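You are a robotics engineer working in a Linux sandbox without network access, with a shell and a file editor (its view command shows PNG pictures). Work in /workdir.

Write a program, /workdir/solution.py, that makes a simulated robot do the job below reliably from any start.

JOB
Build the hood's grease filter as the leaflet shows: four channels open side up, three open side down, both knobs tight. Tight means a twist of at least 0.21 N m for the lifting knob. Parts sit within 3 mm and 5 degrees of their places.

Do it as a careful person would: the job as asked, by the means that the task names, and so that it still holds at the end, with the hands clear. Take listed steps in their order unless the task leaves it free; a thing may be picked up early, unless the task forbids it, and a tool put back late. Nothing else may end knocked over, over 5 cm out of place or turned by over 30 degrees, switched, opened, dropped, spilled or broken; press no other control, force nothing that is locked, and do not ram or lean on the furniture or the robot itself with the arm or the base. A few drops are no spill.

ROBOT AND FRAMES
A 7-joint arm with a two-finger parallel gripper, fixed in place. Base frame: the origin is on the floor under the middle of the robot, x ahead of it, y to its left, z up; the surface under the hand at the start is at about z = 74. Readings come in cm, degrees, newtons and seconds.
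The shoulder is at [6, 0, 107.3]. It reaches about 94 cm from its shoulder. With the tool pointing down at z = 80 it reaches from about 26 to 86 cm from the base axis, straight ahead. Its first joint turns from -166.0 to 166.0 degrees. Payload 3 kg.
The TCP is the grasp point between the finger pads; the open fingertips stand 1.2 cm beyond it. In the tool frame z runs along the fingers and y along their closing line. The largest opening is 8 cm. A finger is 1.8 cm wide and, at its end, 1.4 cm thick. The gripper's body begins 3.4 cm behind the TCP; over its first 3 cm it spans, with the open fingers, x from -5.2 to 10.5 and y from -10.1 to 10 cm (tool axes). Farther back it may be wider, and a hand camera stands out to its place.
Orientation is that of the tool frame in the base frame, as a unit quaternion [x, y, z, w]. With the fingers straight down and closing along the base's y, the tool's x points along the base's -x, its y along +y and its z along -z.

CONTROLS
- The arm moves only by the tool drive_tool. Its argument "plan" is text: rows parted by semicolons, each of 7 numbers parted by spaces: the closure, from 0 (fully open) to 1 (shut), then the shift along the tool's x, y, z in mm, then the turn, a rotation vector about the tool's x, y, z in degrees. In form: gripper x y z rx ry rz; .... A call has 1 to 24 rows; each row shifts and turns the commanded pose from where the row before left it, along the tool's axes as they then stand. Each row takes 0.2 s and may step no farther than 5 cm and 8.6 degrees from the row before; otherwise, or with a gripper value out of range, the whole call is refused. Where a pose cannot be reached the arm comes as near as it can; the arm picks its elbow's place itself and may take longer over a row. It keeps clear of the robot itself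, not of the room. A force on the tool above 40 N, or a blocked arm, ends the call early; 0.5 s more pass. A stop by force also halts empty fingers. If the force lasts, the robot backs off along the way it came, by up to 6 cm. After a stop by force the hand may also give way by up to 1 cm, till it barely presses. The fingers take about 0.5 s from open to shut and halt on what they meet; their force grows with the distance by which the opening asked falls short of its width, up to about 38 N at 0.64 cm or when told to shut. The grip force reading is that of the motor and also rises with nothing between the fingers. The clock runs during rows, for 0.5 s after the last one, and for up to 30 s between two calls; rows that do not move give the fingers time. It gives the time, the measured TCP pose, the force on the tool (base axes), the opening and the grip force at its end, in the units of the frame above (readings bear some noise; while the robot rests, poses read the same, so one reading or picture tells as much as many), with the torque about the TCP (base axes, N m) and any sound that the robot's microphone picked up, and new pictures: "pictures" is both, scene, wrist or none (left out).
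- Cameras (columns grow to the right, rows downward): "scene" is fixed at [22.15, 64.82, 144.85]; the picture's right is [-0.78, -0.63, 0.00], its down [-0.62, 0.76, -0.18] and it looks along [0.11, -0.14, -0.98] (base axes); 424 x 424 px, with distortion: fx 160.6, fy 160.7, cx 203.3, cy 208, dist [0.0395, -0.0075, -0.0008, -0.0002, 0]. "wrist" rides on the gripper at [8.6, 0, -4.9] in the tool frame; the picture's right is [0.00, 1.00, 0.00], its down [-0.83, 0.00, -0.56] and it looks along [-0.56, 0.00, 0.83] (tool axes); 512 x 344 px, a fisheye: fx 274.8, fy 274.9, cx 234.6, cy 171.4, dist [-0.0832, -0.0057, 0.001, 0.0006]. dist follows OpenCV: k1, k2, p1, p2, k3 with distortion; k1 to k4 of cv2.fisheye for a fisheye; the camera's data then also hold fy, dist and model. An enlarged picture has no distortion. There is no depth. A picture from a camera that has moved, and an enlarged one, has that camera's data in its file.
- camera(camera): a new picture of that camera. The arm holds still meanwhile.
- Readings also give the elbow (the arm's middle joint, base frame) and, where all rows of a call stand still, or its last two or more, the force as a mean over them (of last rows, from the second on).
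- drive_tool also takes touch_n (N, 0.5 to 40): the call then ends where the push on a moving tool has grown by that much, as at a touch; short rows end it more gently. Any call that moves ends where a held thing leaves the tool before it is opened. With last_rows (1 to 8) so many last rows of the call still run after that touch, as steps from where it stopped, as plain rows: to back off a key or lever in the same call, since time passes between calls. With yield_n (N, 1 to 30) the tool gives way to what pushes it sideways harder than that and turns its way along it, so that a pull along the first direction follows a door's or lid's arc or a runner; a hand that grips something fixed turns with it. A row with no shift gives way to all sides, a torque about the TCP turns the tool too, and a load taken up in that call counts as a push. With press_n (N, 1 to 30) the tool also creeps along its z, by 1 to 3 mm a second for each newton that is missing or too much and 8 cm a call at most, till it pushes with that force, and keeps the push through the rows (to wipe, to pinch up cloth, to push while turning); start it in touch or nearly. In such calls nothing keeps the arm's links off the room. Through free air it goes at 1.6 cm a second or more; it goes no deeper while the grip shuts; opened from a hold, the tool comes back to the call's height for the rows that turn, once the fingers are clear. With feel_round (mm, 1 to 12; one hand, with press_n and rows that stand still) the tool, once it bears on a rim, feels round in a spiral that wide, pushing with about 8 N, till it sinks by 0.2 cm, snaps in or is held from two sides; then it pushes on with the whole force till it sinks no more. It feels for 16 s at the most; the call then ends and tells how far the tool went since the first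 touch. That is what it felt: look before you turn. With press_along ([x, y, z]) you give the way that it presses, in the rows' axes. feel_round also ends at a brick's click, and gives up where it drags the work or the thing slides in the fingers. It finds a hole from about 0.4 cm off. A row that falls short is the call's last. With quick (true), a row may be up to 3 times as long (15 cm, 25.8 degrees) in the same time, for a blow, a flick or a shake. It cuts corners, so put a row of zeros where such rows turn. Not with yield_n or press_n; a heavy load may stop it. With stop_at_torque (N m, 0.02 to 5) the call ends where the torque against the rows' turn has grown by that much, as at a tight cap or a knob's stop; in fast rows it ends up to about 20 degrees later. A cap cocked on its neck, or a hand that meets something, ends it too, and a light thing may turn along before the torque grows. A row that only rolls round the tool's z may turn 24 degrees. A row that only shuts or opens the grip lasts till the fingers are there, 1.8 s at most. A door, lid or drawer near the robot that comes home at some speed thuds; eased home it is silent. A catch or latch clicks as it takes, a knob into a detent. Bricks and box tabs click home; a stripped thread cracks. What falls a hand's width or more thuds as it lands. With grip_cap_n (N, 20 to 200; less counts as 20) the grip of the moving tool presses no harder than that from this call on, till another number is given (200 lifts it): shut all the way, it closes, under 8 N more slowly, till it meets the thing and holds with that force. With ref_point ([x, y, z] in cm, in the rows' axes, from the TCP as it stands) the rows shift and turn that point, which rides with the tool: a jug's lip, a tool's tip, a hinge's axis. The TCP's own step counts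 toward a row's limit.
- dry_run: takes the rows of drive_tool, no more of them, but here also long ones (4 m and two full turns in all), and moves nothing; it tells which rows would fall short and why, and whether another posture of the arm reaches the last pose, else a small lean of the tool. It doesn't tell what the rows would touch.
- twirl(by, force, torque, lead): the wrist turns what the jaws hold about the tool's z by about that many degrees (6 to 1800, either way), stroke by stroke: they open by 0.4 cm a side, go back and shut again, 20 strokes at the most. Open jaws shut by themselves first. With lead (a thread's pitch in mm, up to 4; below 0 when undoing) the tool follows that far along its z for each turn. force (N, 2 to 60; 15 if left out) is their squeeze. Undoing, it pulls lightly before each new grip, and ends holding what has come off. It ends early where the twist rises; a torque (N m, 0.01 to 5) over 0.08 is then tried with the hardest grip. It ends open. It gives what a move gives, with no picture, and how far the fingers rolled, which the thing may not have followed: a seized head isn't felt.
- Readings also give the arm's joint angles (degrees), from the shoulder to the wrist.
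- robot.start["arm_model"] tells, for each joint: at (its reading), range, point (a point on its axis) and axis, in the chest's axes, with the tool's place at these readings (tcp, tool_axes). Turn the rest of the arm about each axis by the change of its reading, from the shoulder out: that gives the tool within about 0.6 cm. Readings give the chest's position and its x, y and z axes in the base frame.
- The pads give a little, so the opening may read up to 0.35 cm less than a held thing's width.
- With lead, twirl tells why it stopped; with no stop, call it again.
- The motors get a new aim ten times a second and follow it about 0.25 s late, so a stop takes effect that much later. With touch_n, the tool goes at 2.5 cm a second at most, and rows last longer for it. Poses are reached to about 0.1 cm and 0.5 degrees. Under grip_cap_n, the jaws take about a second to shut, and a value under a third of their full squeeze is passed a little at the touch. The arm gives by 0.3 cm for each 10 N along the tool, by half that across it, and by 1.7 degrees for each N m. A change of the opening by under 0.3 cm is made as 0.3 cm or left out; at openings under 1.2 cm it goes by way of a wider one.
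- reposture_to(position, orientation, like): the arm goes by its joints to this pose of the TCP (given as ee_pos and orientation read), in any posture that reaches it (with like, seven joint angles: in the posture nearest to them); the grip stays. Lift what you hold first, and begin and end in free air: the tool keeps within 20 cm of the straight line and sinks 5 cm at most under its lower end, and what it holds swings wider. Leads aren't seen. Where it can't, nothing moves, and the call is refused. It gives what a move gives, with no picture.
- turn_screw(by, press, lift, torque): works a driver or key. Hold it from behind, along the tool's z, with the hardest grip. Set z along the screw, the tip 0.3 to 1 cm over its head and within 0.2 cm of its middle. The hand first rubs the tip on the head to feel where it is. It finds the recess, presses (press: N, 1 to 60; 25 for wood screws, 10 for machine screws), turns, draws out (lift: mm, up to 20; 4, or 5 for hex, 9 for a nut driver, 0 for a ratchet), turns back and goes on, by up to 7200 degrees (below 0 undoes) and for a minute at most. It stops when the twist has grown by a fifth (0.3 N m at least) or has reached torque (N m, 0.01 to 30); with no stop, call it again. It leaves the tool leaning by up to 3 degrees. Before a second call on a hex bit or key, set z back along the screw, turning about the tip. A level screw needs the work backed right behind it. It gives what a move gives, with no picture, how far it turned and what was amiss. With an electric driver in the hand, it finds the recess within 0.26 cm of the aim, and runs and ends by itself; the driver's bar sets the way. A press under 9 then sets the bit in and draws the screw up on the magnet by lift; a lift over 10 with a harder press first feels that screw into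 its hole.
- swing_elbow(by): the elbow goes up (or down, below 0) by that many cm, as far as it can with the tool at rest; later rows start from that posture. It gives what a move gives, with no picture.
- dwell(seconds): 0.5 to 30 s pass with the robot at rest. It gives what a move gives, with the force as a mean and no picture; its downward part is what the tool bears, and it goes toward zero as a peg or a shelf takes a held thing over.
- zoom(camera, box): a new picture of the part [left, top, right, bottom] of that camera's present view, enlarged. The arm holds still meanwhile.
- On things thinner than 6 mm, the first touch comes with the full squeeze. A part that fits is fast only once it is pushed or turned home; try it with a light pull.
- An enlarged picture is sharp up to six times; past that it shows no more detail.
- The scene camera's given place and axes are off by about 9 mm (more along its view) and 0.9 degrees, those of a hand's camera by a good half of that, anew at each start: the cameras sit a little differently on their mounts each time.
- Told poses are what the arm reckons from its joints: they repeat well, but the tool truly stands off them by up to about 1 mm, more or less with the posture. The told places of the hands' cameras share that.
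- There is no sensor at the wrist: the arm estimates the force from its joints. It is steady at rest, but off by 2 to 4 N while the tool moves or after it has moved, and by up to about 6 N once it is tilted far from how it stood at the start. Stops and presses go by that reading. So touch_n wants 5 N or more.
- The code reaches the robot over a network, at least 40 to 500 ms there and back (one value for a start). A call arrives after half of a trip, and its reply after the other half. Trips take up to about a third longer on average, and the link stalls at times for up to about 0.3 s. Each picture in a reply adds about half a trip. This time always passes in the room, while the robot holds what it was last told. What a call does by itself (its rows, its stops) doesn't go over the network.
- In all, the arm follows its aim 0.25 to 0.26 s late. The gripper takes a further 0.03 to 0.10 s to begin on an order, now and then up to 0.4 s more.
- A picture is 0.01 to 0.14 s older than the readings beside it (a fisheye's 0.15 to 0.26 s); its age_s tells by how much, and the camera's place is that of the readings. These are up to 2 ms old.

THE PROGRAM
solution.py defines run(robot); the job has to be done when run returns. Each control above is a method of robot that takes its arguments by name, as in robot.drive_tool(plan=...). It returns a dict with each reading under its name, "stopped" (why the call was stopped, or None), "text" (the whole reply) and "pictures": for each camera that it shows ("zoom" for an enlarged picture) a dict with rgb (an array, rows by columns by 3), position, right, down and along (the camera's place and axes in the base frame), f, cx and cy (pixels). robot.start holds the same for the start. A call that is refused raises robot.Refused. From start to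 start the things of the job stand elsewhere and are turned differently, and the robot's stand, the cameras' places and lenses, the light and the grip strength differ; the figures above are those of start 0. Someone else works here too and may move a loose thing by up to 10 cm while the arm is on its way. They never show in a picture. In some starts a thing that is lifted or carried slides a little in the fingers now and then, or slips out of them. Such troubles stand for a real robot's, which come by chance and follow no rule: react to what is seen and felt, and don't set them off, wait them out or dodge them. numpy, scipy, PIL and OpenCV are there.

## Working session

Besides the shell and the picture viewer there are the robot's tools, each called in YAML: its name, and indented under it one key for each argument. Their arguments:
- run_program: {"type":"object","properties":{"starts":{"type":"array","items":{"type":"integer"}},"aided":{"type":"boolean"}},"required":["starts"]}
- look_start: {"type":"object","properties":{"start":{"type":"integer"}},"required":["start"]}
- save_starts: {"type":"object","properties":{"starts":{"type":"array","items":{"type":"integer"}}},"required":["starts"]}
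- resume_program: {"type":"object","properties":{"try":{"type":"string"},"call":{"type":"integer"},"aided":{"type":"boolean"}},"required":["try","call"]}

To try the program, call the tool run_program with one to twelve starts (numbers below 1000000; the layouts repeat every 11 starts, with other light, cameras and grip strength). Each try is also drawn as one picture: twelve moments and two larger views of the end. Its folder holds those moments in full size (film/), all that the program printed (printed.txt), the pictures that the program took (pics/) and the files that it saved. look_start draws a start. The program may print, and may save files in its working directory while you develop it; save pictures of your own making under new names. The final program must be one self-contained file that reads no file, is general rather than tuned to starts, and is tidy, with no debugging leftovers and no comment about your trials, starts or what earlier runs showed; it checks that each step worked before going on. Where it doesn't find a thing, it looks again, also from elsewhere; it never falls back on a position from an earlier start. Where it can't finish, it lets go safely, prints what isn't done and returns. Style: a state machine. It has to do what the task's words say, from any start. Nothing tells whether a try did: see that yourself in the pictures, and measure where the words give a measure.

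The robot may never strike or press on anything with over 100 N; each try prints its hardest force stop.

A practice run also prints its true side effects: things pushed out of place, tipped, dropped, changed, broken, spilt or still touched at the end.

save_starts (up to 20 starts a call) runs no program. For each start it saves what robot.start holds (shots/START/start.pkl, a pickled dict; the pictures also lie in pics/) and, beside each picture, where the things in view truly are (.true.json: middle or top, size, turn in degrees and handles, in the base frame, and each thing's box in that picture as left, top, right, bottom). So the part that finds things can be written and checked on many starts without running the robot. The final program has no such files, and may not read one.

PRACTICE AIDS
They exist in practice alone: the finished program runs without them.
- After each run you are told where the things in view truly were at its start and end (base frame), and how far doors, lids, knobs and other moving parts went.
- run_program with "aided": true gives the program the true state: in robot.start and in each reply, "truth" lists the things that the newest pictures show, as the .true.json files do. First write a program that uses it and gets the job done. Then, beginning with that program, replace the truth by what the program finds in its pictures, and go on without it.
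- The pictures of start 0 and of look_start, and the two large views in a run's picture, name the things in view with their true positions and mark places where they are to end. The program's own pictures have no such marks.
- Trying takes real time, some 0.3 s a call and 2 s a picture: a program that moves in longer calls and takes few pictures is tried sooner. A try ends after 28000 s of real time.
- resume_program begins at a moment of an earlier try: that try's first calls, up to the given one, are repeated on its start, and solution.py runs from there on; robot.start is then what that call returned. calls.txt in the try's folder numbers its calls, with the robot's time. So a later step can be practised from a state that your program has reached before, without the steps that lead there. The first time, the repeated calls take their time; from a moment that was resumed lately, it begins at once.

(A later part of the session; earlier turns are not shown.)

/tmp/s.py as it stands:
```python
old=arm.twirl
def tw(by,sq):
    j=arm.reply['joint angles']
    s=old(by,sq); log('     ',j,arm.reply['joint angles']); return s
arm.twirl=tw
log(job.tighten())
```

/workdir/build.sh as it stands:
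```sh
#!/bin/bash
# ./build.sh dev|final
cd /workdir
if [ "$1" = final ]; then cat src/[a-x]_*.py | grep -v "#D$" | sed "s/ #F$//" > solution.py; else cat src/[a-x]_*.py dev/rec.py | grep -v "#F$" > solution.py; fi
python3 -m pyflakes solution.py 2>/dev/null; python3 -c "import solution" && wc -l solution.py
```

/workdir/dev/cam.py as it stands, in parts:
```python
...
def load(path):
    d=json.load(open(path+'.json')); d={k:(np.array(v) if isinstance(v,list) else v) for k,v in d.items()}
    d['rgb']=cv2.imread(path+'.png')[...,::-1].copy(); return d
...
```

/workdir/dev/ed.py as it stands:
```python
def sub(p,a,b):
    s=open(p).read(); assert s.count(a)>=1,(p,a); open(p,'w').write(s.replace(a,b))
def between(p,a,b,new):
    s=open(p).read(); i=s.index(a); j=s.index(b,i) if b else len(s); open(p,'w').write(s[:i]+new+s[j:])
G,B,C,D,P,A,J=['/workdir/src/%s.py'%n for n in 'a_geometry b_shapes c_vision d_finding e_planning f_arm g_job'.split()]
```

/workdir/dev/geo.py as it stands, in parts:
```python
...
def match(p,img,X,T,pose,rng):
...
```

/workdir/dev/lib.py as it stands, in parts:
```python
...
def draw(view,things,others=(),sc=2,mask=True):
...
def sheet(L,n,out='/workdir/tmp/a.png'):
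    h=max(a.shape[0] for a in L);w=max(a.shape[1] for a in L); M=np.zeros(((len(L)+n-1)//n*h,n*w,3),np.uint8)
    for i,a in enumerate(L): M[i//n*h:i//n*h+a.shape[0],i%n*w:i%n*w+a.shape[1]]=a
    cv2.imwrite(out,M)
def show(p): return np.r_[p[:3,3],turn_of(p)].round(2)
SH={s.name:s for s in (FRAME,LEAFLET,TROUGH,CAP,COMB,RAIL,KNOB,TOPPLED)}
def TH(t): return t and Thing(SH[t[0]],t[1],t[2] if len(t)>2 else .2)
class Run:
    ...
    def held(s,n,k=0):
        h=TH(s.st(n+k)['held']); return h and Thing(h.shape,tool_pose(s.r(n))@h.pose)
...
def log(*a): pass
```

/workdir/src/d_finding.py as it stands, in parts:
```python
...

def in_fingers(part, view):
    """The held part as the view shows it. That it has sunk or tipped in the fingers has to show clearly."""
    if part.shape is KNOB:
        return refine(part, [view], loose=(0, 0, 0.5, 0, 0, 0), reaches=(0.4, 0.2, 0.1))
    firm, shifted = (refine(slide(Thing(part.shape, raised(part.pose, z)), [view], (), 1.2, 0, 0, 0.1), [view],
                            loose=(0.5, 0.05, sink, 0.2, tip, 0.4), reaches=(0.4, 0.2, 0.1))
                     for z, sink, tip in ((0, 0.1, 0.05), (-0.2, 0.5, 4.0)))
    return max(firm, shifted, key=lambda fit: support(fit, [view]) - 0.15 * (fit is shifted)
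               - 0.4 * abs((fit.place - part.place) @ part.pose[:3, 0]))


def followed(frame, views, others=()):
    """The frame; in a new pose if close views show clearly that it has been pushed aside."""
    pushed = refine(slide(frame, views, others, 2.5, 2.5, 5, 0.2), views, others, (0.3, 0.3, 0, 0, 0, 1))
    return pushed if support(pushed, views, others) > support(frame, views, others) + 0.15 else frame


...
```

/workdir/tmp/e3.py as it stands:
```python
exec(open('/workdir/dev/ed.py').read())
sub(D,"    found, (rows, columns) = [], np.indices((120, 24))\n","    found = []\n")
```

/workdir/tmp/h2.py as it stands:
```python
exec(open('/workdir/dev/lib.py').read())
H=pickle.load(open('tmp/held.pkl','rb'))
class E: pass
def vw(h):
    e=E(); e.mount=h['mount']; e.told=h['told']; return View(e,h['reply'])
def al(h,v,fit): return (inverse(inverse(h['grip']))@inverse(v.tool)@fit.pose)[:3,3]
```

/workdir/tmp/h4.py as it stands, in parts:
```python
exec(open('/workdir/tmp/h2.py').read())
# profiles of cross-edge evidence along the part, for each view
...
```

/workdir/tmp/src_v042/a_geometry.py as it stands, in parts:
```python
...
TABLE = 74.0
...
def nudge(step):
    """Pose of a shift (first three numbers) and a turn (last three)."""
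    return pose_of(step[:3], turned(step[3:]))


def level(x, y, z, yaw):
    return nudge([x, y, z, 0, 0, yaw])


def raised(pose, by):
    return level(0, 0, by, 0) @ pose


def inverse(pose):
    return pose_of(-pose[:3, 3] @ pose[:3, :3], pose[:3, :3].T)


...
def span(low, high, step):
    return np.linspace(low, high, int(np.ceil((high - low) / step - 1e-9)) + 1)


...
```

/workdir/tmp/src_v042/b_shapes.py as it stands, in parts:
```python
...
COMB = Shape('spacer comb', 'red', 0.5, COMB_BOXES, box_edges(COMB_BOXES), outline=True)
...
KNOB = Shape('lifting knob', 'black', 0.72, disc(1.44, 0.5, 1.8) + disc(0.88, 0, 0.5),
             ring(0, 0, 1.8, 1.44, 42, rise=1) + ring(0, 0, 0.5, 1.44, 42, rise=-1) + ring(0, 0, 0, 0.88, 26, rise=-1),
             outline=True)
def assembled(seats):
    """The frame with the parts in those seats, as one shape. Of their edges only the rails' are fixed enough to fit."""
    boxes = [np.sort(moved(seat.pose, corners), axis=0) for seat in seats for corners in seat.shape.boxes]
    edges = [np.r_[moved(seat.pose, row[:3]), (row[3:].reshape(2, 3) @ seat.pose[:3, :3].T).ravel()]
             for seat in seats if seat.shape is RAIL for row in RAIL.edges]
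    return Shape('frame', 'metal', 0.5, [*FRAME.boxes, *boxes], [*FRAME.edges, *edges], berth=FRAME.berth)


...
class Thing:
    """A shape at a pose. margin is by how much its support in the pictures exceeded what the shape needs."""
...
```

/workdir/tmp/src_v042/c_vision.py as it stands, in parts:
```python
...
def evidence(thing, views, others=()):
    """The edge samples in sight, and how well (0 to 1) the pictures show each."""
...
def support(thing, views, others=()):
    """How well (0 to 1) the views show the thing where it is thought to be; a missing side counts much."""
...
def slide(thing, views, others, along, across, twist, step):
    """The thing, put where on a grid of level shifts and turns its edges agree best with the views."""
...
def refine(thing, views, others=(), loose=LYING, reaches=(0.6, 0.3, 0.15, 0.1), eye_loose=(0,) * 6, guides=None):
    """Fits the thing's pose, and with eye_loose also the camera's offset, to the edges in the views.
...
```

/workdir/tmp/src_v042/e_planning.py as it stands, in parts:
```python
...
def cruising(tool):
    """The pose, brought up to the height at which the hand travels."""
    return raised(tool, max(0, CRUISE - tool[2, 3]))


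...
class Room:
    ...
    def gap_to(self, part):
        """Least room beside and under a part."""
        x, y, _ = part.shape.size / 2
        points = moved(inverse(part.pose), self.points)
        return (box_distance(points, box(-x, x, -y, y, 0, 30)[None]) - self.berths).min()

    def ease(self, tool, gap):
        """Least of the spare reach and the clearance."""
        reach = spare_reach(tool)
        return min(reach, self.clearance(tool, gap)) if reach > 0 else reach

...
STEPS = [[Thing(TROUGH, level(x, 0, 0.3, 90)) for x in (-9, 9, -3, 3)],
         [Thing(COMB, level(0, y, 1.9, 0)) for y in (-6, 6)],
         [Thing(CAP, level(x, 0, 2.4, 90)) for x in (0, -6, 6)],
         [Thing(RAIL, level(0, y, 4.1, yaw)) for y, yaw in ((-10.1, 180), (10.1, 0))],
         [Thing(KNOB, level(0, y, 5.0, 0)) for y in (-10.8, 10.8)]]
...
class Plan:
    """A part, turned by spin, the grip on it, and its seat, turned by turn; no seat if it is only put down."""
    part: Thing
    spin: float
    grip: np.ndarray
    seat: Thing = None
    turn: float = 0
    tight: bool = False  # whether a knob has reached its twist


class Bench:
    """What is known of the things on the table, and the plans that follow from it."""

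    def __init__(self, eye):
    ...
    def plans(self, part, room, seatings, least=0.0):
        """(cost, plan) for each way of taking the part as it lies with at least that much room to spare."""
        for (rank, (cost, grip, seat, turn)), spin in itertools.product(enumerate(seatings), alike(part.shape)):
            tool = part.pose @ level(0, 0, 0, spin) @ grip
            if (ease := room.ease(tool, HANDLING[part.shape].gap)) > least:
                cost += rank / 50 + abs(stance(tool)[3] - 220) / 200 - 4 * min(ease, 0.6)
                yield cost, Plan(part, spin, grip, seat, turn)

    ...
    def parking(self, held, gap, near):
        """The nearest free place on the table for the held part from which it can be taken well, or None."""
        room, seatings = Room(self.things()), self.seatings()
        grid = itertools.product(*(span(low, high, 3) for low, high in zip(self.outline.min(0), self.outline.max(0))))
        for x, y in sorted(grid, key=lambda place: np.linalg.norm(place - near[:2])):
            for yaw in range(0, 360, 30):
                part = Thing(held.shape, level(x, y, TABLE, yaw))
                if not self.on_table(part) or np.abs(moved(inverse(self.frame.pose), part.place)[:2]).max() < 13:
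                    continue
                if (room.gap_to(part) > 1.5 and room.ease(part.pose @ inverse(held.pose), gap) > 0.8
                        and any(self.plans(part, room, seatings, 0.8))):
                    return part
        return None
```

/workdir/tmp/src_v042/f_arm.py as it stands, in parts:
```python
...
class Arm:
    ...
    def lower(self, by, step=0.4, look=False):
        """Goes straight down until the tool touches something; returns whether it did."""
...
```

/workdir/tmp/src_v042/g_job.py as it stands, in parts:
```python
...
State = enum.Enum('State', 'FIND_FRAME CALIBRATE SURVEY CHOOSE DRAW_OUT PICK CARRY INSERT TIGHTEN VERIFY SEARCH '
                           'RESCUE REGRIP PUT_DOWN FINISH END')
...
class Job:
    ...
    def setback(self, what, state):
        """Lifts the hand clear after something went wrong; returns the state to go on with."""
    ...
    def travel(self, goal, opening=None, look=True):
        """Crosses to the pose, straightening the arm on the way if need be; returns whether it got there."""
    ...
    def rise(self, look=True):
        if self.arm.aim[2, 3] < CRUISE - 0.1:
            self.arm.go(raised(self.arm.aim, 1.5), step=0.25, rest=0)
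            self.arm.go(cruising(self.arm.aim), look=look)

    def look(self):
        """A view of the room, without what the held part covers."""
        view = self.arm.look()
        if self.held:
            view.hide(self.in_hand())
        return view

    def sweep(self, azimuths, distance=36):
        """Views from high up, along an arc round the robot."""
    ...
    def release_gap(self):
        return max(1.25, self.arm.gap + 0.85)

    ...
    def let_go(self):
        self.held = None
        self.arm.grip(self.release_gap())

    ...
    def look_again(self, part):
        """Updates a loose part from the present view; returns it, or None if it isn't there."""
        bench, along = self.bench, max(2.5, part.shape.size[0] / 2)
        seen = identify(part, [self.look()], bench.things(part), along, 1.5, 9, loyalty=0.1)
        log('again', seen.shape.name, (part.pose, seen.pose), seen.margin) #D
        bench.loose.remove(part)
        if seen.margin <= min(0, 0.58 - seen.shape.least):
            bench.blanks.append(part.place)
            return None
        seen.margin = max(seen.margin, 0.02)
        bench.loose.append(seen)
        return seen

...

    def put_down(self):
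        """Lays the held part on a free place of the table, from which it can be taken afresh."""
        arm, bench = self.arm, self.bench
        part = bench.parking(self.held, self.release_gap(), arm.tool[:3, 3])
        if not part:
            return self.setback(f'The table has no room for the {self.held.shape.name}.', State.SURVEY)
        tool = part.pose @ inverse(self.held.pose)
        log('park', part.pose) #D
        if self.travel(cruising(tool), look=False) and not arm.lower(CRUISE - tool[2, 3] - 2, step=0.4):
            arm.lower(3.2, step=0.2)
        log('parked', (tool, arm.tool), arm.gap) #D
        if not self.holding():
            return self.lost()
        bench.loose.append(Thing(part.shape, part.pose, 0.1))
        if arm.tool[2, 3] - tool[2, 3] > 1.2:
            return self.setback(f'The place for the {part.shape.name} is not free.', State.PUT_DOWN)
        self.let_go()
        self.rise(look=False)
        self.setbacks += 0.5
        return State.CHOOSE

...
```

```bash
cd /workdir; cat > tmp/h5.py <<'E'
import pickle,numpy as np,collections
np.set_printoptions(suppress=True,linewidth=220,precision=2)
P=pickle.load(open('tmp/prof.pkl','rb')); S=np.linspace(-2.4,2.4,49)
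for c in (1,2,4):
  for pen0,pen in ((0,0.05),(0,.1),(0,.2),(0.05,.1),(.1,.05)):
    bad=collections.Counter(); tot=collections.Counter()
    for name,n,sh,jump,r in P:
        if abs(jump)>=.3 or (name=='043_start60' and n>274): continue
        sc=r[0,:,0]/(r[0,:,1]+c)
        for off in (0,-.4,.4,-.9,.9):
            d=np.abs(S-off); s=np.where(d<1.25,sc-pen*d-pen0*(d>.25),-9); e=abs(S[s.argmax()])>.25
            k=(sh[-5:],abs(off)); bad[k]+=e; tot[k]+=1
    print(c,pen0,pen,' '.join(f'{k[0]}{k[1]}:{bad[k]}/{tot[k]}' for k in sorted(tot)))
for name,n,sh,jump,r in P:
    if abs(jump)>=.3: print(name,n,sh,round(jump,2),(r[0,12:37,0]/(r[0,12:37,1]+2)))
E
python3 tmp/h5.py; awk '$1>=280 && $1<=318' runs/035_start36/log.txt | cut -c1-160; awk '$1>=112 && $1<=145' runs/035_start37/log.txt | cut -c1-160
```

```text
1 0 0.05  comb0:6/146  comb0.4:31/292  comb0.9:52/292  rail0:0/139  rail0.4:0/278  rail0.9:1/278 down)0:0/139 down)0.4:0/278 down)0.9:0/278 e up)0:0/192 e up)0.4:0/384 e up)0.9:0/384
1 0 0.1  comb0:3/146  comb0.4:33/292  comb0.9:89/292  rail0:0/139  rail0.4:0/278  rail0.9:2/278 down)0:0/139 down)0.4:0/278 down)0.9:0/278 e up)0:0/192 e up)0.4:0/384 e up)0.9:0/384
1 0 0.2  comb0:3/146  comb0.4:57/292  comb0.9:166/292  rail0:0/139  rail0.4:0/278  rail0.9:6/278 down)0:0/139 down)0.4:0/278 down)0.9:0/278 e up)0:0/192 e up)0.4:0/384 e up)0.9:0/384
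1 0.05 0.1  comb0:0/146  comb0.4:47/292  comb0.9:130/292  rail0:0/139  rail0.4:0/278  rail0.9:3/278 down)0:0/139 down)0.4:0/278 down)0.9:0/278 e up)0:0/192 e up)0.4:0/384 e up)0.9:0/384
1 0.1 0.05  comb0:0/146  comb0.4:42/292  comb0.9:140/292  rail0:0/139  rail0.4:0/278  rail0.9:4/278 down)0:0/139 down)0.4:0/278 down)0.9:0/278 e up)0:0/192 e up)0.4:0/384 e up)0.9:0/384
2 0 0.05  comb0:5/146  comb0.4:30/292  comb0.9:52/292  rail0:0/139  rail0.4:0/278  rail0.9:1/278 down)0:0/139 down)0.4:0/278 down)0.9:0/278 e up)0:0/192 e up)0.4:0/384 e up)0.9:0/384
2 0 0.1  comb0:3/146  comb0.4:33/292  comb0.9:90/292  rail0:0/139  rail0.4:0/278  rail0.9:2/278 down)0:0/139 down)0.4:0/278 down)0.9:0/278 e up)0:0/192 e up)0.4:0/384 e up)0.9:0/384
2 0 0.2  comb0:2/146  comb0.4:59/292  comb0.9:172/292  rail0:0/139  rail0.4:1/278  rail0.9:7/278 down)0:0/139 down)0.4:0/278 down)0.9:0/278 e up)0:0/192 e up)0.4:0/384 e up)0.9:0/384
2 0.05 0.1  comb0:0/146  comb0.4:48/292  comb0.9:139/292  rail0:0/139  rail0.4:0/278  rail0.9:4/278 down)0:0/139 down)0.4:0/278 down)0.9:0/278 e up)0:0/192 e up)0.4:0/384 e up)0.9:0/384
2 0.1 0.05  comb0:0/146  comb0.4:41/292  comb0.9:146/292  rail0:0/139  rail0.4:0/278  rail0.9:5/278 down)0:0/139 down)0.4:0/278 down)0.9:0/278 e up)0:0/192 e up)0.4:0/384 e up)0.9:0/384
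4 0 0.05  comb0:5/146  comb0.4:28/292  comb0.9:49/292  rail0:0/139  rail0.4:1/278  rail0.9:2/278 down)0:0/139 down)0.4:0/278 down)0.9:0/278 e up)0:0/192 e up)0.4:0/384 e up)0.9:0/384
4 0 0.1  comb0:3/146  comb0.4:35/292  comb0.9:98/292  rail0:0/139  rail0.4:1/278  rail0.9:3/278 down)0:0/139 down)0.4:0/278 down)0.9:0/278 e up)0:0/192 e up)0.4:0/384 e up)0.9:0/384
4 0 0.2  comb0:1/146  comb0.4:69/292  comb0.9:190/292  rail0:0/139  rail0.4:1/278  rail0.9:14/278 down)0:0/139 down)0.4:0/278 down)0.9:0/278 e up)0:0/192 e up)0.4:0/384 e up)0.9:0/384
4 0.05 0.1  comb0:0/146  comb0.4:51/292  comb0.9:155/292  rail0:0/139  rail0.4:1/278  rail0.9:5/278 down)0:0/139 down)0.4:0/278 down)0.9:0/278 e up)0:0/192 e up)0.4:0/384 e up)0.9:0/384
4 0.1 0.05  comb0:0/146  comb0.4:42/292  comb0.9:164/292  rail0:0/139  rail0.4:1/278  rail0.9:8/278 down)0:0/139 down)0.4:0/278 down)0.9:0/278 e up)0:0/192 e up)0.4:0/384 e up)0.9:0/384
035_start36 295 end rail -0.65 [0.65 0.7  0.7  0.69 0.66 0.4  0.07 0.06 0.08 0.14 0.34 0.41 0.41 0.41 0.25 0.21 0.21 0.17 0.18 0.21 0.28 0.25 0.23 0.18 0.2 ]
035_start36 305 end rail 0.62 [0.16 0.12 0.13 0.14 0.13 0.06 0.02 0.01 0.01 0.1  0.39 0.67 0.7  0.7  0.56 0.57 0.52 0.34 0.29 0.32 0.32 0.14 0.13 0.16 0.18]
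035_start37 119 spacer comb 0.3 [0.49 0.5  0.52 0.52 0.49 0.5  0.54 0.57 0.56 0.53 0.54 0.53 0.53 0.52 0.52 0.5  0.49 0.51 0.53 0.51 0.48 0.48 0.49 0.49 0.48]
035_start37 131 spacer comb -0.63 [0.69 0.69 0.67 0.67 0.69 0.68 0.68 0.69 0.71 0.7  0.68 0.64 0.61 0.6  0.6  0.64 0.62 0.61 0.62 0.61 0.53 0.44 0.45 0.45 0.44]
043_start60 274 end rail 1.1 [0.21 0.21 0.24 0.24 0.23 0.17 0.17 0.1  0.1  0.04 0.1  0.23 0.29 0.31 0.29 0.15 0.14 0.14 0.16 0.14 0.11 0.11 0.12 0.12 0.12]
043_start60 295 end rail 1.2 [0.25 0.27 0.27 0.27 0.12 0.11 0.13 0.11 0.11 0.11 0.1  0.1  0.12 0.1  0.11 0.13 0.12 0.1  0.08 0.07 0.05 0.05 0.04 0.04 0.04]
043_start60 318 end rail 1.2 [0.12 0.09 0.09 0.09 0.09 0.08 0.09 0.08 0.09 0.06 0.05 0.04 0.04 0.06 0.06 0.06 0.07 0.06 0.06 0.04 0.06 0.08 0.1  0.07 0.08]
281 pressed 0.05 [0.80 1.80 -0.60]
282 drawn 0.03 [-1.90 2.60 5.70] None
284 again end rail d[0.09 -0.12 0.00 0.00 0.00 1.07] 0.34
284 == CHOOSE 10
284 == PICK 10
285 again end rail d[0.06 0.04 0.00 0.00 0.00 -0.08] 0.38
287 again end rail d[0.01 0.01 0.00 0.00 0.00 0.02] 0.33
290 gripped 3.58 36.30 d[0.05 0.04 0.03 0.28 -0.16 0.05]
292 held d[-0.02 0.04 0.09 0.28 -0.15 0.09] 0.65
292 == CARRY 10
294 held d[-0.03 0.03 0.12 0.28 -0.15 0.05] 0.64
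295 held d[-0.68 0.04 -0.13 0.29 -0.16 -0.13] 0.73
295 frame d[0.06 -0.02 0.00 0.00 0.00 -0.10] [0.84 0.88]
295 == INSERT 10
299 inserted end rail [0.00 10.10 4.10] 3.05 0.13 d[-0.03 -0.04 -2.92 0.16 0.03 -0.00] [0.00 1.20 1.40]
300 FELT 2.88 d[0.29 -0.01 -2.88 -0.12 0.27 1.12]
301 STOP drive_tool stopped in row 3: it sank and bears again, or is held from two sides; the commanded pose is now the measured one
301 FELT 0.45 d[0.59 0.07 -0.45 0.39 0.31 -0.22]
302 SETBACK The end rail did not go in.
304 == CARRY 10
305 held d[-0.06 0.04 -0.41 0.29 -0.16 -0.16] 0.62
306 held d[-0.02 0.03 -0.48 0.29 -0.16 -0.15] 0.71
306 frame d[0.02 0.01 0.00 0.00 0.00 -0.18] [0.79 0.87]
306 == INSERT 10
312 inserted end rail [0.00 10.10 4.10] 0.58 0.48 d[-0.02 -0.00 -0.10 0.22 -0.12 0.08] [0.20 -0.70 1.50]
313 == VERIFY 10
316 verify 2 d[-0.01 0.00 0.15 -0.44 0.13 -0.03] 0.17 0.80
316 == CHOOSE 11
316 == PICK 11
318 again lifting knob d[-0.25 -0.02 0.00 0.00 0.00 0.00] 0.16
113 again spacer comb d[1.03 -0.09 0.00 0.00 0.00 -0.03] 0.22
117 gripped 1.33 39.90 d[0.02 -0.08 -0.11 0.22 -0.29 0.10]
119 held d[0.32 0.01 -0.08 0.20 -0.29 0.37] 0.74
119 == CARRY 4
120 held d[0.25 0.01 -0.08 0.21 -0.29 0.34] 0.70
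121 held d[0.28 0.02 -0.07 0.21 -0.28 0.26] 0.73
121 frame d[0.05 0.01 0.00 0.00 0.00 0.15] [0.85 0.88]
121 == INSERT 4
125 inserted spacer comb [0.00 -6.00 1.90] 1.21 0.09 d[-0.13 0.02 -1.12 0.34 -0.65 0.04] [-1.40 -0.10 1.90]
126 FELT 1.06 d[-0.23 -0.16 -1.06 0.11 -0.37 -0.83]
127 FELT 1.00 d[0.01 -0.26 -1.00 0.11 -0.38 -0.21]
128 SETBACK The spacer comb did not go in.
130 == CARRY 4
131 held d[-0.35 -0.01 -0.08 0.22 -0.28 0.02] 0.72
132 held d[-0.38 -0.01 -0.08 0.22 -0.29 -0.06] 0.75
132 frame d[0.01 -0.02 0.00 0.00 0.00 -0.20] [0.84 0.88]
132 == INSERT 4
144 inserted spacer comb [0.00 -6.00 1.90] 1.04 0.09 d[-0.05 -0.00 -0.95 -0.07 -0.20 -0.24] [-0.40 1.20 -0.10]
145 FELT 0.94 d[-0.11 -0.18 -0.94 0.23 -0.33 1.50]
```

```bash
cd /workdir; cat > tmp/h6.py <<'E'
exec(open('/workdir/tmp/h2.py').read())
C=[h for h in H if 'comb' in h['held'][0]]
L=[]
for h in [h for h in C if h['name']=='035_start37'][:3]+C[5::16]:
    v=vw(h); p=Thing(COMB,v.tool@h['after'][1]); im=draw(v,[p],sc=2,mask=False)[:,330:630].copy(); cv2.putText(im,h['name'][-2:]+' %d'%h['n'],(4,20),0,.6,(0,255,255),2); L.append(im)
sheet(L[:12],6)
import collections
D=collections.defaultdict(list)
for h in C: D[h['name']].append(h['log'].split('[')[1].split()[0])
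for k,v in D.items(): print(k,*v)
E
python3 tmp/h6.py; grep -h "inserted spacer" runs/04[13]*/log.txt | cut -c1-100
```

```text
035_start33 -0.03 -0.06 -0.06 0.02 -0.01 -0.02
035_start34 -0.01 -0.02 -0.03 0.01 -0.03 -0.02
035_start35 -0.00 -0.02 -0.02 -0.04 -0.06 -0.06
035_start36 -0.01 -0.03 -0.03 0.20 0.16 0.19
035_start37 0.32 0.25 0.28 -0.35 -0.38 -0.45 -0.60 -0.08 -0.14 -0.12 0.01 -0.07 -0.12
035_start38 0.07 0.07 0.06 0.30 0.31 0.31
035_start39 0.00 -0.02 -0.00 0.01 -0.01 -0.02
035_start40 0.04 -0.03 0.01 0.01 0.02 -0.05
035_start41 0.02 -0.04 -0.03 0.01 -0.06 -0.06
035_start42 0.06 -0.03 -0.00 0.02 -0.05 -0.12
035_start43 0.00 -0.00 -0.01 0.11 0.03 0.03 0.04
041_start44 0.01 -0.01 -0.01 0.00 -0.02 -0.02
041_start45 0.01 0.00 0.00 0.04 0.04 0.04
041_start46 0.00 -0.05 -0.03 0.02 -0.03 -0.04
041_start47 0.06 0.04 0.04 0.03 0.02 0.02
041_start48 0.06 0.02 0.03 0.03 0.06 0.01 -0.01 -0.02
041_start49 -0.00 -0.01 -0.01 -0.01 0.01 0.00
041_start50 0.02 -0.06 -0.06 -0.04 -0.07 -0.07
041_start51 -0.01 -0.02 -0.02 0.02 0.00 0.00
041_start52 -0.01 -0.03 -0.02 0.04 0.02 0.01
041_start53 -0.01 -0.04 -0.04 0.15 0.13 0.13
041_start54 0.08 0.06 0.04 0.08 0.07 0.08
043_start60 -0.02 -0.03 -0.03 -0.01 -0.01 -0.00
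132 inserted spacer comb [0.00 -6.00 1.90] 0.08 0.03 d[-0.01 -0.03 -0.05 -0.28 -0.02 -0.07] [-0.80 0
161 inserted spacer comb [0.00 6.00 1.90] 0.03 0.00 d[-0.09 0.02 -0.03 -0.04 -0.00 0.02] [-0.90 0.80
133 inserted spacer comb [0.00 -6.00 1.90] 0.12 0.08 d[-0.08 0.01 -0.04 -0.08 0.15 0.02] [1.10 -0.40
159 inserted spacer comb [0.00 6.00 1.90] 0.02 0.11 d[-0.02 -0.01 -0.02 -0.29 -0.04 0.09] [0.70 -0.3
143 inserted spacer comb [0.00 -6.00 1.90] 0.10 0.07 d[-0.06 -0.01 -0.03 0.01 0.04 0.17] [0.40 0.30 
176 inserted spacer comb [0.00 6.00 1.90] 0.12 0.09 d[-0.04 0.06 -0.03 -0.29 -0.06 0.05] [-1.30 -1.3
148 inserted spacer comb [0.00 -6.00 1.90] 0.04 0.08 d[-0.05 -0.01 -0.04 -0.09 0.15 -0.11] [0.70 -0.
184 inserted spacer comb [0.00 6.00 1.90] 0.07 0.08 d[0.00 0.01 -0.07 -0.21 -0.12 -0.08] [0.60 1.30 
165 inserted spacer comb [0.00 -6.00 1.90] 0.85 0.39 d[-0.09 0.02 -0.46 0.03 0.03 -0.04] [-2.20 0.70
183 inserted spacer comb [0.00 -6.00 1.90] 0.84 0.62 d[0.01 0.00 -0.22 -0.01 -0.12 0.07] [-1.10 -0.3
208 inserted spacer comb [0.00 6.00 1.90] 0.12 0.01 d[-0.00 0.00 -0.11 -0.40 0.08 0.12] [-0.10 0.50 
122 inserted spacer comb [0.00 -6.00 1.90] 0.23 0.29 d[0.02 0.02 0.06 -0.02 0.76 0.21] [-1.20 0.30 2
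149 inserted spacer comb [0.00 6.00 1.90] 0.81 0.82 d[0.01 -0.07 0.01 0.04 0.34 0.01] [0.40 0.40 1.6
131 inserted spacer comb [0.00 -6.00 1.90] 0.30 0.22 d[0.01 0.03 -0.08 0.14 -0.06 0.11] [-0.60 -0.60
166 inserted spacer comb [0.00 6.00 1.90] 0.05 0.04 d[-0.03 0.07 -0.05 -0.06 -0.16 -0.18] [0.40 0.90
166 inserted spacer comb [0.00 -6.00 1.90] 0.14 0.08 d[-0.01 -0.02 -0.06 -0.16 -0.10 0.07] [-0.10 -0
247 inserted spacer comb [0.00 6.00 1.90] 0.11 0.06 d[0.01 0.00 -0.05 -0.02 -0.08 -0.11] [2.20 -2.20
133 inserted spacer comb [0.00 -6.00 1.90] 0.04 0.01 d[-0.05 -0.04 -0.04 -0.19 -0.01 -0.15] [-0.60 -
160 inserted spacer comb [0.00 6.00 1.90] 1.21 0.05 d[-0.06 0.03 -1.21 0.51 -0.17 -0.21] [-0.50 0.00
157 inserted spacer comb [0.00 -6.00 1.90] 0.05 0.08 d[0.00 -0.03 -0.05 -0.09 0.11 0.03] [-2.60 2.10
193 inserted spacer comb [0.00 6.00 1.90] 0.07 0.05 d[-0.05 0.00 -0.07 -0.07 0.01 0.34] [-0.40 2.20 
145 inserted spacer comb [0.00 -6.00 1.90] 0.16 0.10 d[-0.05 -0.05 -0.06 0.14 -0.04 0.00] [0.20 0.10
172 inserted spacer comb [0.00 6.00 1.90] 0.12 0.03 d[0.02 -0.03 -0.09 -0.12 -0.16 -0.10] [-2.20 0.2
123 inserted spacer comb [0.00 -6.00 1.90] -0.02 0.00 d[-0.02 -0.04 0.02 0.28 0.12 0.08] [-1.70 -1.4
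149 inserted spacer comb [0.00 6.00 1.90] 0.11 0.09 d[0.06 -0.04 -0.02 -0.25 -0.01 -0.13] [-1.00 -0.
```

View /workdir/tmp/a.png

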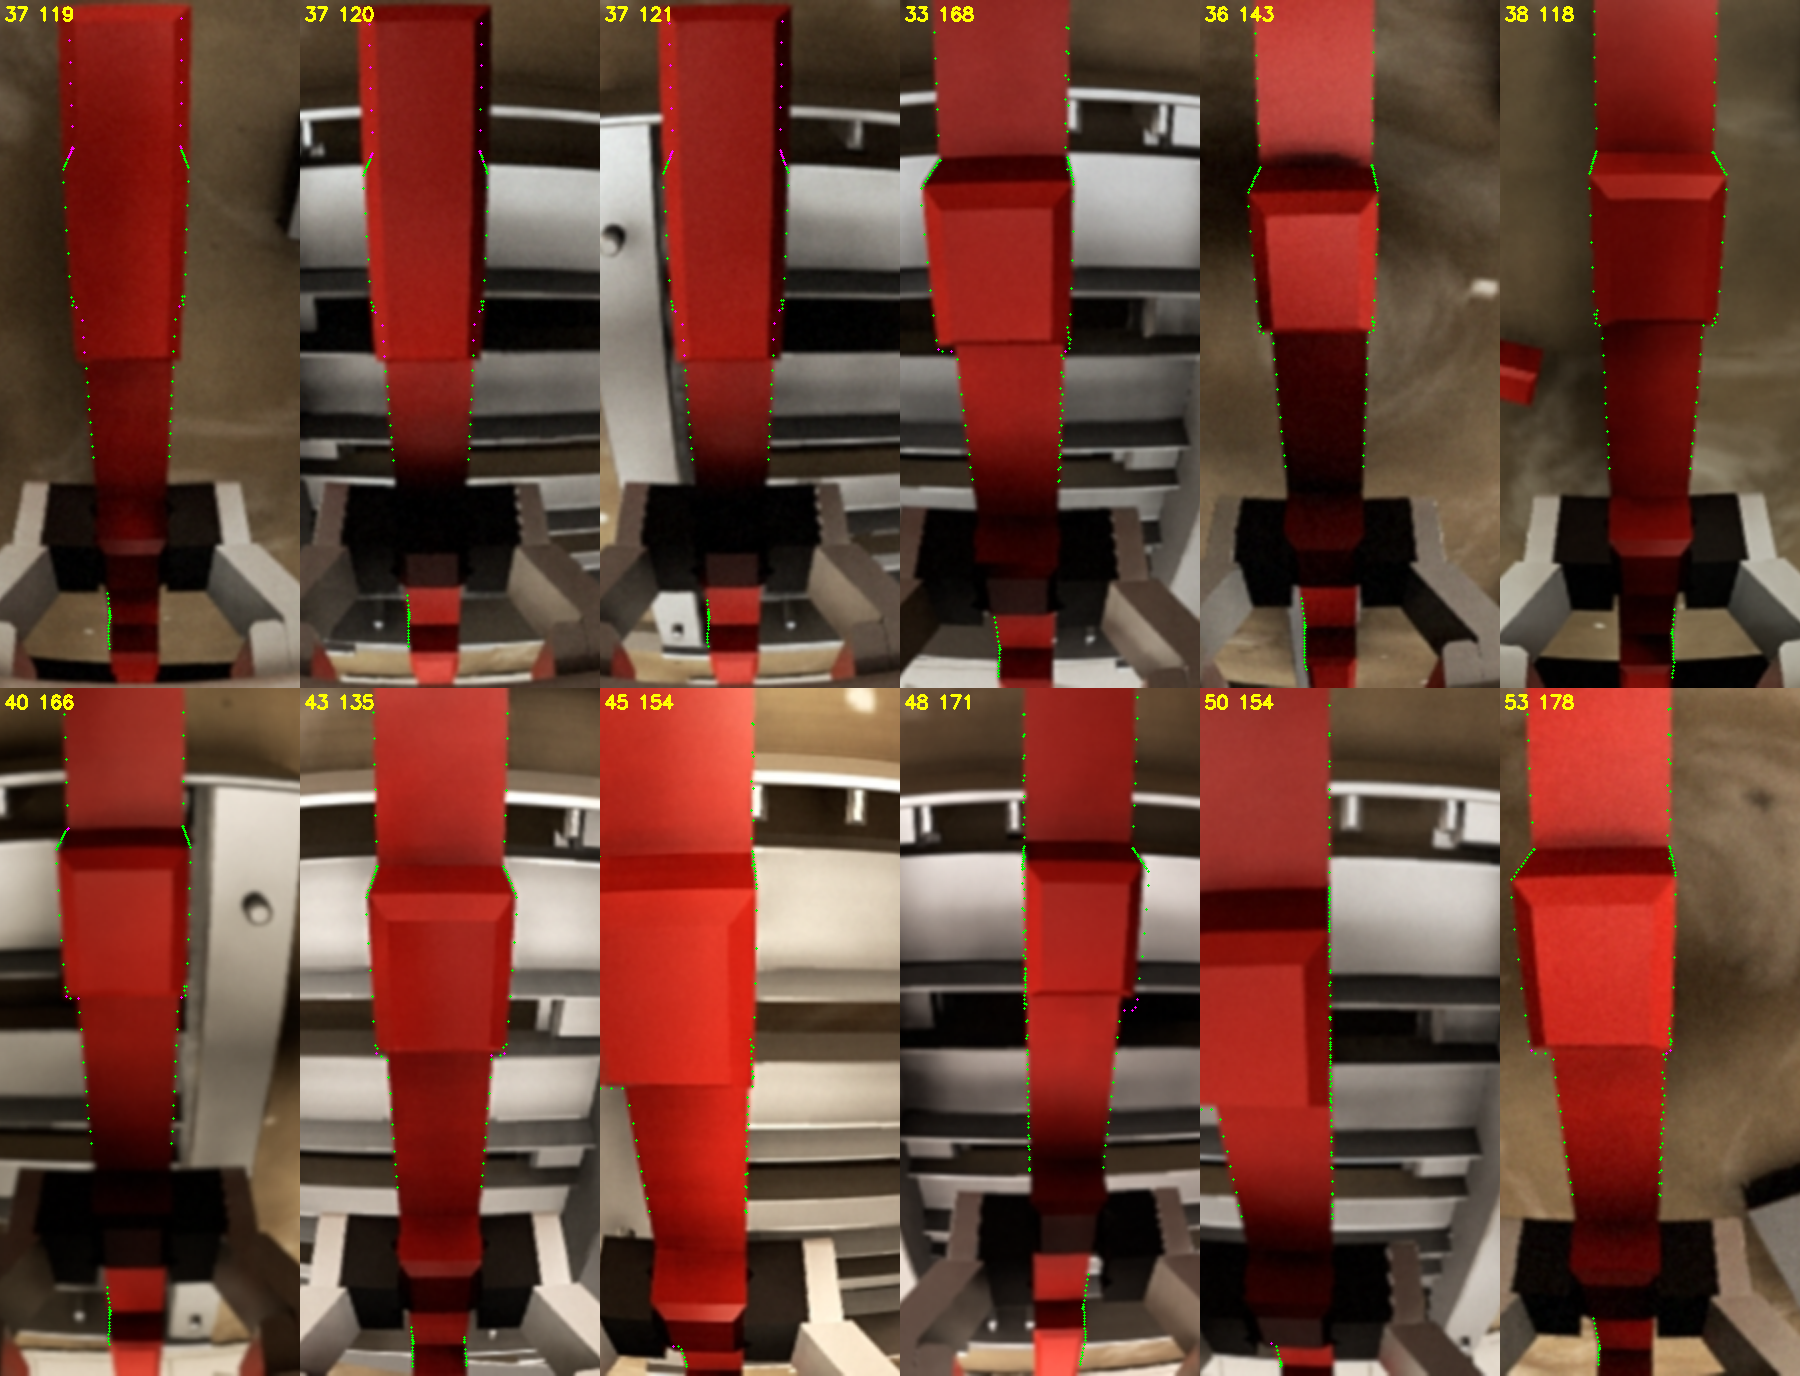

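```bash
cd /workdir; cat > tmp/e4.py <<'E'
exec(open('/workdir/dev/ed.py').read())
between(D,'def in_fingers(','def followed(','''def shifted_along(part, view):
    """The held part, moved along itself if its ends, teeth or holes show clearly better there."""
    def worth(shift):
        samples, values = evidence(Thing(part.shape, part.pose @ level(shift, 0, 0, 0)), [view])
        crosswise = samples[:, 6] ** 2
        return values @ crosswise / (crosswise.sum() + 2) - 0.05 * abs(shift) - 0.1 * (abs(shift) > 0.25)

    return Thing(part.shape, part.pose @ level(max(span(-1.2, 1.2, 0.1), key=worth), 0, 0, 0))


def in_fingers(part, view):
    """The held part as the view shows it. That it has sunk or tipped in the fingers has to show clearly."""
    if part.shape is KNOB:
        return refine(part, [view], loose=(0, 0, 0.5, 0, 0, 0), reaches=(0.4, 0.2, 0.1))
    firm, sunk = (refine(shifted_along(Thing(part.shape, raised(part.pose, z)), view), [view],
                         loose=(0.5, 0.05, sink, 0.2, tip, 0.4), reaches=(0.4, 0.2, 0.1))
                  for z, sink, tip in ((0, 0.1, 0.05), (-0.2, 0.5, 4.0)))
    return max(firm, sunk, key=lambda fit: support(fit, [view]) - 0.15 * (fit is sunk)
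               - 0.4 * abs((fit.place - part.place) @ part.pose[:3, 0]))


''')
E
python3 tmp/e4.py; cat > tmp/h7.py <<'E'
exec(open('/workdir/tmp/h2.py').read())
import collections
new=in_fingers
s=open('tmp/src_v042/d_finding.py').read(); exec(s[s.index('def in_fingers('):s.index('def followed(')]); old=in_fingers
bad=collections.Counter(); tot=collections.Counter()
for h in H:
    if h['name']=='035_start37' and h['n']<160 and 'comb' in h['held'][0] or h['name']=='043_start60' and h['n']>274: continue
    v=vw(h); p=Thing(SH[h['held'][0]],v.tool@h['held'][1])
    a,b=old(p,v),new(p,v); da,db=show(inverse(p.pose)@a.pose),show(inverse(p.pose)@b.pose)
    if np.abs(da-db)[:3].max()>.07 or abs(db[0])>.17: print(h['name'],h['n'],p.shape.name,da,db,round(support(a,[v]),2),round(support(b,[v]),2),flush=True)
    for off in (-.8,.3,.8):
        q=Thing(p.shape,b.pose@level(off,0,0,0))
        for nm,f in (('old',old),('new',new)):
            k=(p.shape.name[-5:],off,nm); tot[k]+=1; bad[k]+=abs((inverse(b.pose)@f(q,v).pose)[0,3])>.12
for k in sorted(tot): print(k,bad[k],tot[k])
E
time python3 tmp/h7.py
```

```text
035_start35 29 channel (open side up) [ 0.05  0.04  0.14 -0.03 -0.01  0.16] [ 0.03  0.05  0.01 -0.02 -0.    0.26] 0.69 0.67
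035_start36 143 spacer comb [ 0.19 -0.02 -0.    0.03 -0.    0.03] [ 0.19 -0.02 -0.    0.03 -0.    0.03] 0.79 0.79
035_start36 305 end rail [ 0.62 -0.   -0.28 -0.   -0.   -0.03] [ 0.62 -0.   -0.28 -0.   -0.   -0.03] 0.62 0.62
035_start37 228 spacer comb [-0.09  0.   -0.09 -0.    0.   -0.1 ] [-0.23  0.   -0.08 -0.    0.   -0.1 ] 0.74 0.77
035_start37 229 spacer comb [-0.05  0.   -0.09 -0.    0.    0.02] [-0.23  0.   -0.08 -0.    0.    0.02] 0.75 0.79
035_start38 149 spacer comb [ 0.29  0.03  0.06 -0.02 -0.   -0.3 ] [ 0.29  0.03  0.06 -0.02 -0.   -0.3 ] 0.78 0.78
035_start42 218 channel (open side down) [ 0.01  0.01  0.    0.   -0.    0.03] [ 0.03  0.03  0.11 -0.01 -0.    0.2 ] 0.67 0.69
041_start44 271 end rail [ 0.05 -0.   -0.28  0.   -3.03  0.04] [-0.04 -0.    0.13  0.01 -0.01  0.09] 0.61 0.54
041_start50 124 spacer comb [-0.07 -0.03 -0.36  0.02  4.16 -0.06] [ 0.   -0.03 -0.1   0.01  0.   -0.02] 0.84 0.75
043_start60 274 end rail [ 1.1   0.    0.   -0.    0.   -0.03] [-0.  0. -0.  0.  0. -0.] 0.39 0.4
(' comb', -0.8, 'new') 92 141
(' comb', -0.8, 'old') 9 141
(' comb', 0.3, 'new') 2 141
(' comb', 0.3, 'old') 3 141
(' comb', 0.8, 'new') 51 141
(' comb', 0.8, 'old') 48 141
(' rail', -0.8, 'new') 6 142
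(' rail', -0.8, 'old') 13 142
(' rail', 0.3, 'new') 0 142
(' rail', 0.3, 'old') 1 142
(' rail', 0.8, 'new') 2 142
(' rail', 0.8, 'old') 6 142
('down)', -0.8, 'new') 1 139
('down)', -0.8, 'old') 1 139
('down)', 0.3, 'new') 0 139
('down)', 0.3, 'old') 0 139
('down)', 0.8, 'new') 0 139
('down)', 0.8, 'old') 2 139
('e up)', -0.8, 'new') 0 192
('e up)', -0.8, 'old') 1 192
('e up)', 0.3, 'new') 0 192
('e up)', 0.3, 'old') 0 192
('e up)', 0.8, 'new') 0 192
('e up)', 0.8, 'old') 0 192
real	1m45.183s
user	1m44.586s
sys	0m0.567s
```

```bash
cd /workdir; cat > tmp/e5.py <<'E'
exec(open('/workdir/dev/ed.py').read())
sub(D,'''    """The held part, moved along itself if its ends, teeth or holes show clearly better there."""
    def worth(shift):''','''    """The held part, moved along itself if its end or its holes show clearly better there."""
    if part.shape is COMB:  # its teeth show in its long edges
        return slide(part, [view], (), 1.2, 0, 0, 0.1)

    def worth(shift):''')
sub(P,'''                if (room.gap_to(part) > 1.5 and room.ease(part.pose @ inverse(held.pose), gap) > 0.8
                        and any(self.plans(part, room, seatings, 0.8))):
                    return part
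''','''                tool = part.pose @ inverse(held.pose)
                tool = raised(tool, max(0.3, TABLE + 1.5 - tool[2, 3]))  # the fingertips may reach the table first
                if (room.gap_to(part) > 1.5 and room.ease(tool, gap) > 0.8
                        and any(self.plans(part, room, seatings, 0.8))):
                    return part
''')
sub(J,'''        if self.held:
            arm.lower(arm.aim[2, 3] - TABLE, step=0.25)
            self.let_go()
        self.rise(look=False)
''','''        if self.held:  # back to where it came from
            self.travel(cruising(self.plan.part.pose @ level(0, 0, 0, self.plan.spin) @ self.plan.grip), look=False)
            if arm.lower(arm.aim[2, 3] - TABLE, step=0.25):
                self.let_go()
        self.rise(look=False)
''')
E
python3 tmp/e5.py; cat > tmp/p1.py <<'E'
exec(open('/workdir/dev/lib.py').read())
def bench_at(R,n):
    st=R.st(n); b=Bench(R.eye)
    seat=lambda t: [s for step in STEPS for s in step if s.shape.name==t[0] and np.allclose(s.pose,t[1])][0]
    b.leaflet,b.loose,b.filled=TH(st['leaflet']),[TH(t) for t in st['loose']],[seat(t) for t in st['filled']]
    b.frame=Thing(assembled(b.filled),st['frame'][1]); b.outline=st['outline'].astype(np.float32); return b,st
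R=Run('043_start60'); b,st=bench_at(R,337); t=time.time(); p=b.parking(TH(st['held']),4.4,np.array(R.r(337)['ee_pos'])); print(p and show(p.pose),time.time()-t)
# is there a parking place at every insertion of the last batch, also with a sunk or tipped part?
import re
for s in range(44,55):
    R=Run(f'041_start{s}'); res=[]
    for l in open(R.dir+'/log.txt'):
        if m:=re.match(r'(\d+) == INSERT',l):
            n=int(m[1]); b,st=bench_at(R,n+1); h=TH(st['held']); t=time.time(); ok=''
            for d in (np.eye(4),level(0,0,.5,0),nudge([0,0,-.5,0,6,0])):
                ok+='+' if b.parking(Thing(h.shape,h.pose@d),R.r(n)['finger_gap']+.85,np.array(R.r(n)['ee_pos'])) else '-'
            res.append(ok+'%.0f'%((time.time()-t)/3))
    print(s,*res,flush=True)
E
time python3 tmp/p1.py
```

```text
[12.57 58.8  74.    0.    0.   30.  ] 0.7847139835357666
44 --+2 +++1 +++0 +++2 +++0 +++0 +++0 +++0 +++0 +++0 +++0 +++0 +++0
45 +++1 +++2 +++2 +++0 +++0 +++1 +++1 +++0 +++0 +++0 +++0 +++0 +++0
46 +++0 +++1 +++0 +++0 +++0 +++1 +++0 +++0 +++0 +++0 +++0 +++0 +++0
47 +++0 +++1 +++1 +++1 +++1 +++1 +++0 +++1 +++1 +++0 +++0 +++0 +++0 +++0
48 +++1 +++1 +++1 +++1 +++1 +++1 +++1 +++0 +++0 +++0 +++0 +++0 +++0 +++0
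49 +++1 +++0 +++1 +++0 +++0 +++1 +++1 +++0 +++0 +++0 +++0 +++0 +++1
50 +++0 +++1 +++0 +++0 +++0 +++0 +++0 +++0 +++0 +++0 +++0 +++0 +++0
51 +++1 +++1 +++1 +++1 +++1 +++0 +++0 +++0 +++0 +++0 +++0 +++0 +++0
52 +++0 +++1 +++0 +++1 +++0 +++0 +++0 +++0 +++0 +++0 +++0 +++0 +++0
53 +++1 +++1 +++1 +++0 +++0 +++0 +++1 +++0 +++0 +++0 +++0 +++0 +++0
54 +++1 +++0 +++1 +++0 +++0 +++1 +++1 +++0 +++0 +++0 +++0 +++0 +++0
real	3m19.663s
user	3m18.155s
sys	0m0.792s
```

```bash
cd /workdir; cat > tmp/e6.py <<'E'
exec(open('/workdir/dev/ed.py').read())
sub(P,'''    tight: bool = False  # whether a knob has reached its twist
''','''    tight: bool = False  # whether a knob has reached its twist

    @property
    def origin(self):
        return Thing(self.part.shape, self.part.pose @ level(0, 0, 0, self.spin))
''')
sub(J,'''        bench.loose.remove(part)
        self.held = Thing(shape, inverse(arm.tool) @ part.pose @ spin)
''','''        bench.loose.remove(part)
        plan.part, self.held = part, Thing(shape, inverse(arm.tool) @ part.pose @ spin)
''')
between(J,'    def put_down(self):','        log(\'parked\'','''    def put_down(self):
        """Lays the held part on a free place of the table, from which it can be taken afresh."""
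        arm, bench = self.arm, self.bench
        part = bench.parking(self.held, self.release_gap(), arm.tool[:3, 3]) or self.plan.origin
        tool = part.pose @ inverse(self.held.pose)
        log('park', part.pose) #D
        touched = (self.travel(cruising(tool), look=False)
                   and (arm.lower(arm.aim[2, 3] - tool[2, 3] - 2) or arm.lower(3.6, step=0.2)))
''')
sub(J,'''        if arm.tool[2, 3] - tool[2, 3] > 1.2:
            return self.setback(f'The place for the {part.shape.name} is not free.', State.PUT_DOWN)
''','''        if not touched or arm.tool[2, 3] - tool[2, 3] > 1.2:
            return self.setback(f'The {part.shape.name} did not come down on the table.', State.PUT_DOWN)
''')
sub(J,'''            self.travel(cruising(self.plan.part.pose @ level(0, 0, 0, self.plan.spin) @ self.plan.grip), look=False)
''','''            self.travel(cruising(self.plan.origin.pose @ self.plan.grip), look=False)
''')
E
python3 tmp/e6.py; ./build.sh dev; sed -n '/def put_down/,/def run/p' src/g_job.py
```

```text
1748 solution.py
    def put_down(self):
        """Lays the held part on a free place of the table, from which it can be taken afresh."""
        arm, bench = self.arm, self.bench
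        part = bench.parking(self.held, self.release_gap(), arm.tool[:3, 3]) or self.plan.origin
        tool = part.pose @ inverse(self.held.pose)
        log('park', part.pose) #D
        touched = (self.travel(cruising(tool), look=False)
                   and (arm.lower(arm.aim[2, 3] - tool[2, 3] - 2) or arm.lower(3.6, step=0.2)))
        log('parked', (tool, arm.tool), arm.gap) #D
        if not self.holding():
            return self.lost()
        bench.loose.append(Thing(part.shape, part.pose, 0.1))
        if not touched or arm.tool[2, 3] - tool[2, 3] > 1.2:
            return self.setback(f'The {part.shape.name} did not come down on the table.', State.PUT_DOWN)
        self.let_go()
        self.rise(look=False)
        self.setbacks += 0.5
        return State.CHOOSE

    def finish(self):
        """Lays down what is still held, takes the hand clear, and tells what isn't done."""
        arm, bench = self.arm, self.bench
        for _ in range(3):
            if self.held:
                self.put_down()
        if self.held:  # back to where it came from
            self.travel(cruising(self.plan.origin.pose @ self.plan.grip), look=False)
            if arm.lower(arm.aim[2, 3] - TABLE, step=0.25):
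                self.let_go()
        self.rise(look=False)
        if bench.frame:
            self.travel(tool_at(np.r_[bench.frame.place + 19 * UP, 180, 0, 0]) @ level(6, 0, 0, 0), 8.0)
        missing = [seat.shape.name for step in STEPS for seat in step if seat not in bench.filled]
        print('Not fitted: ' + ', '.join(missing) if missing else 'The filter is built and both knobs are tight.')
        return State.END


def run(robot):
```

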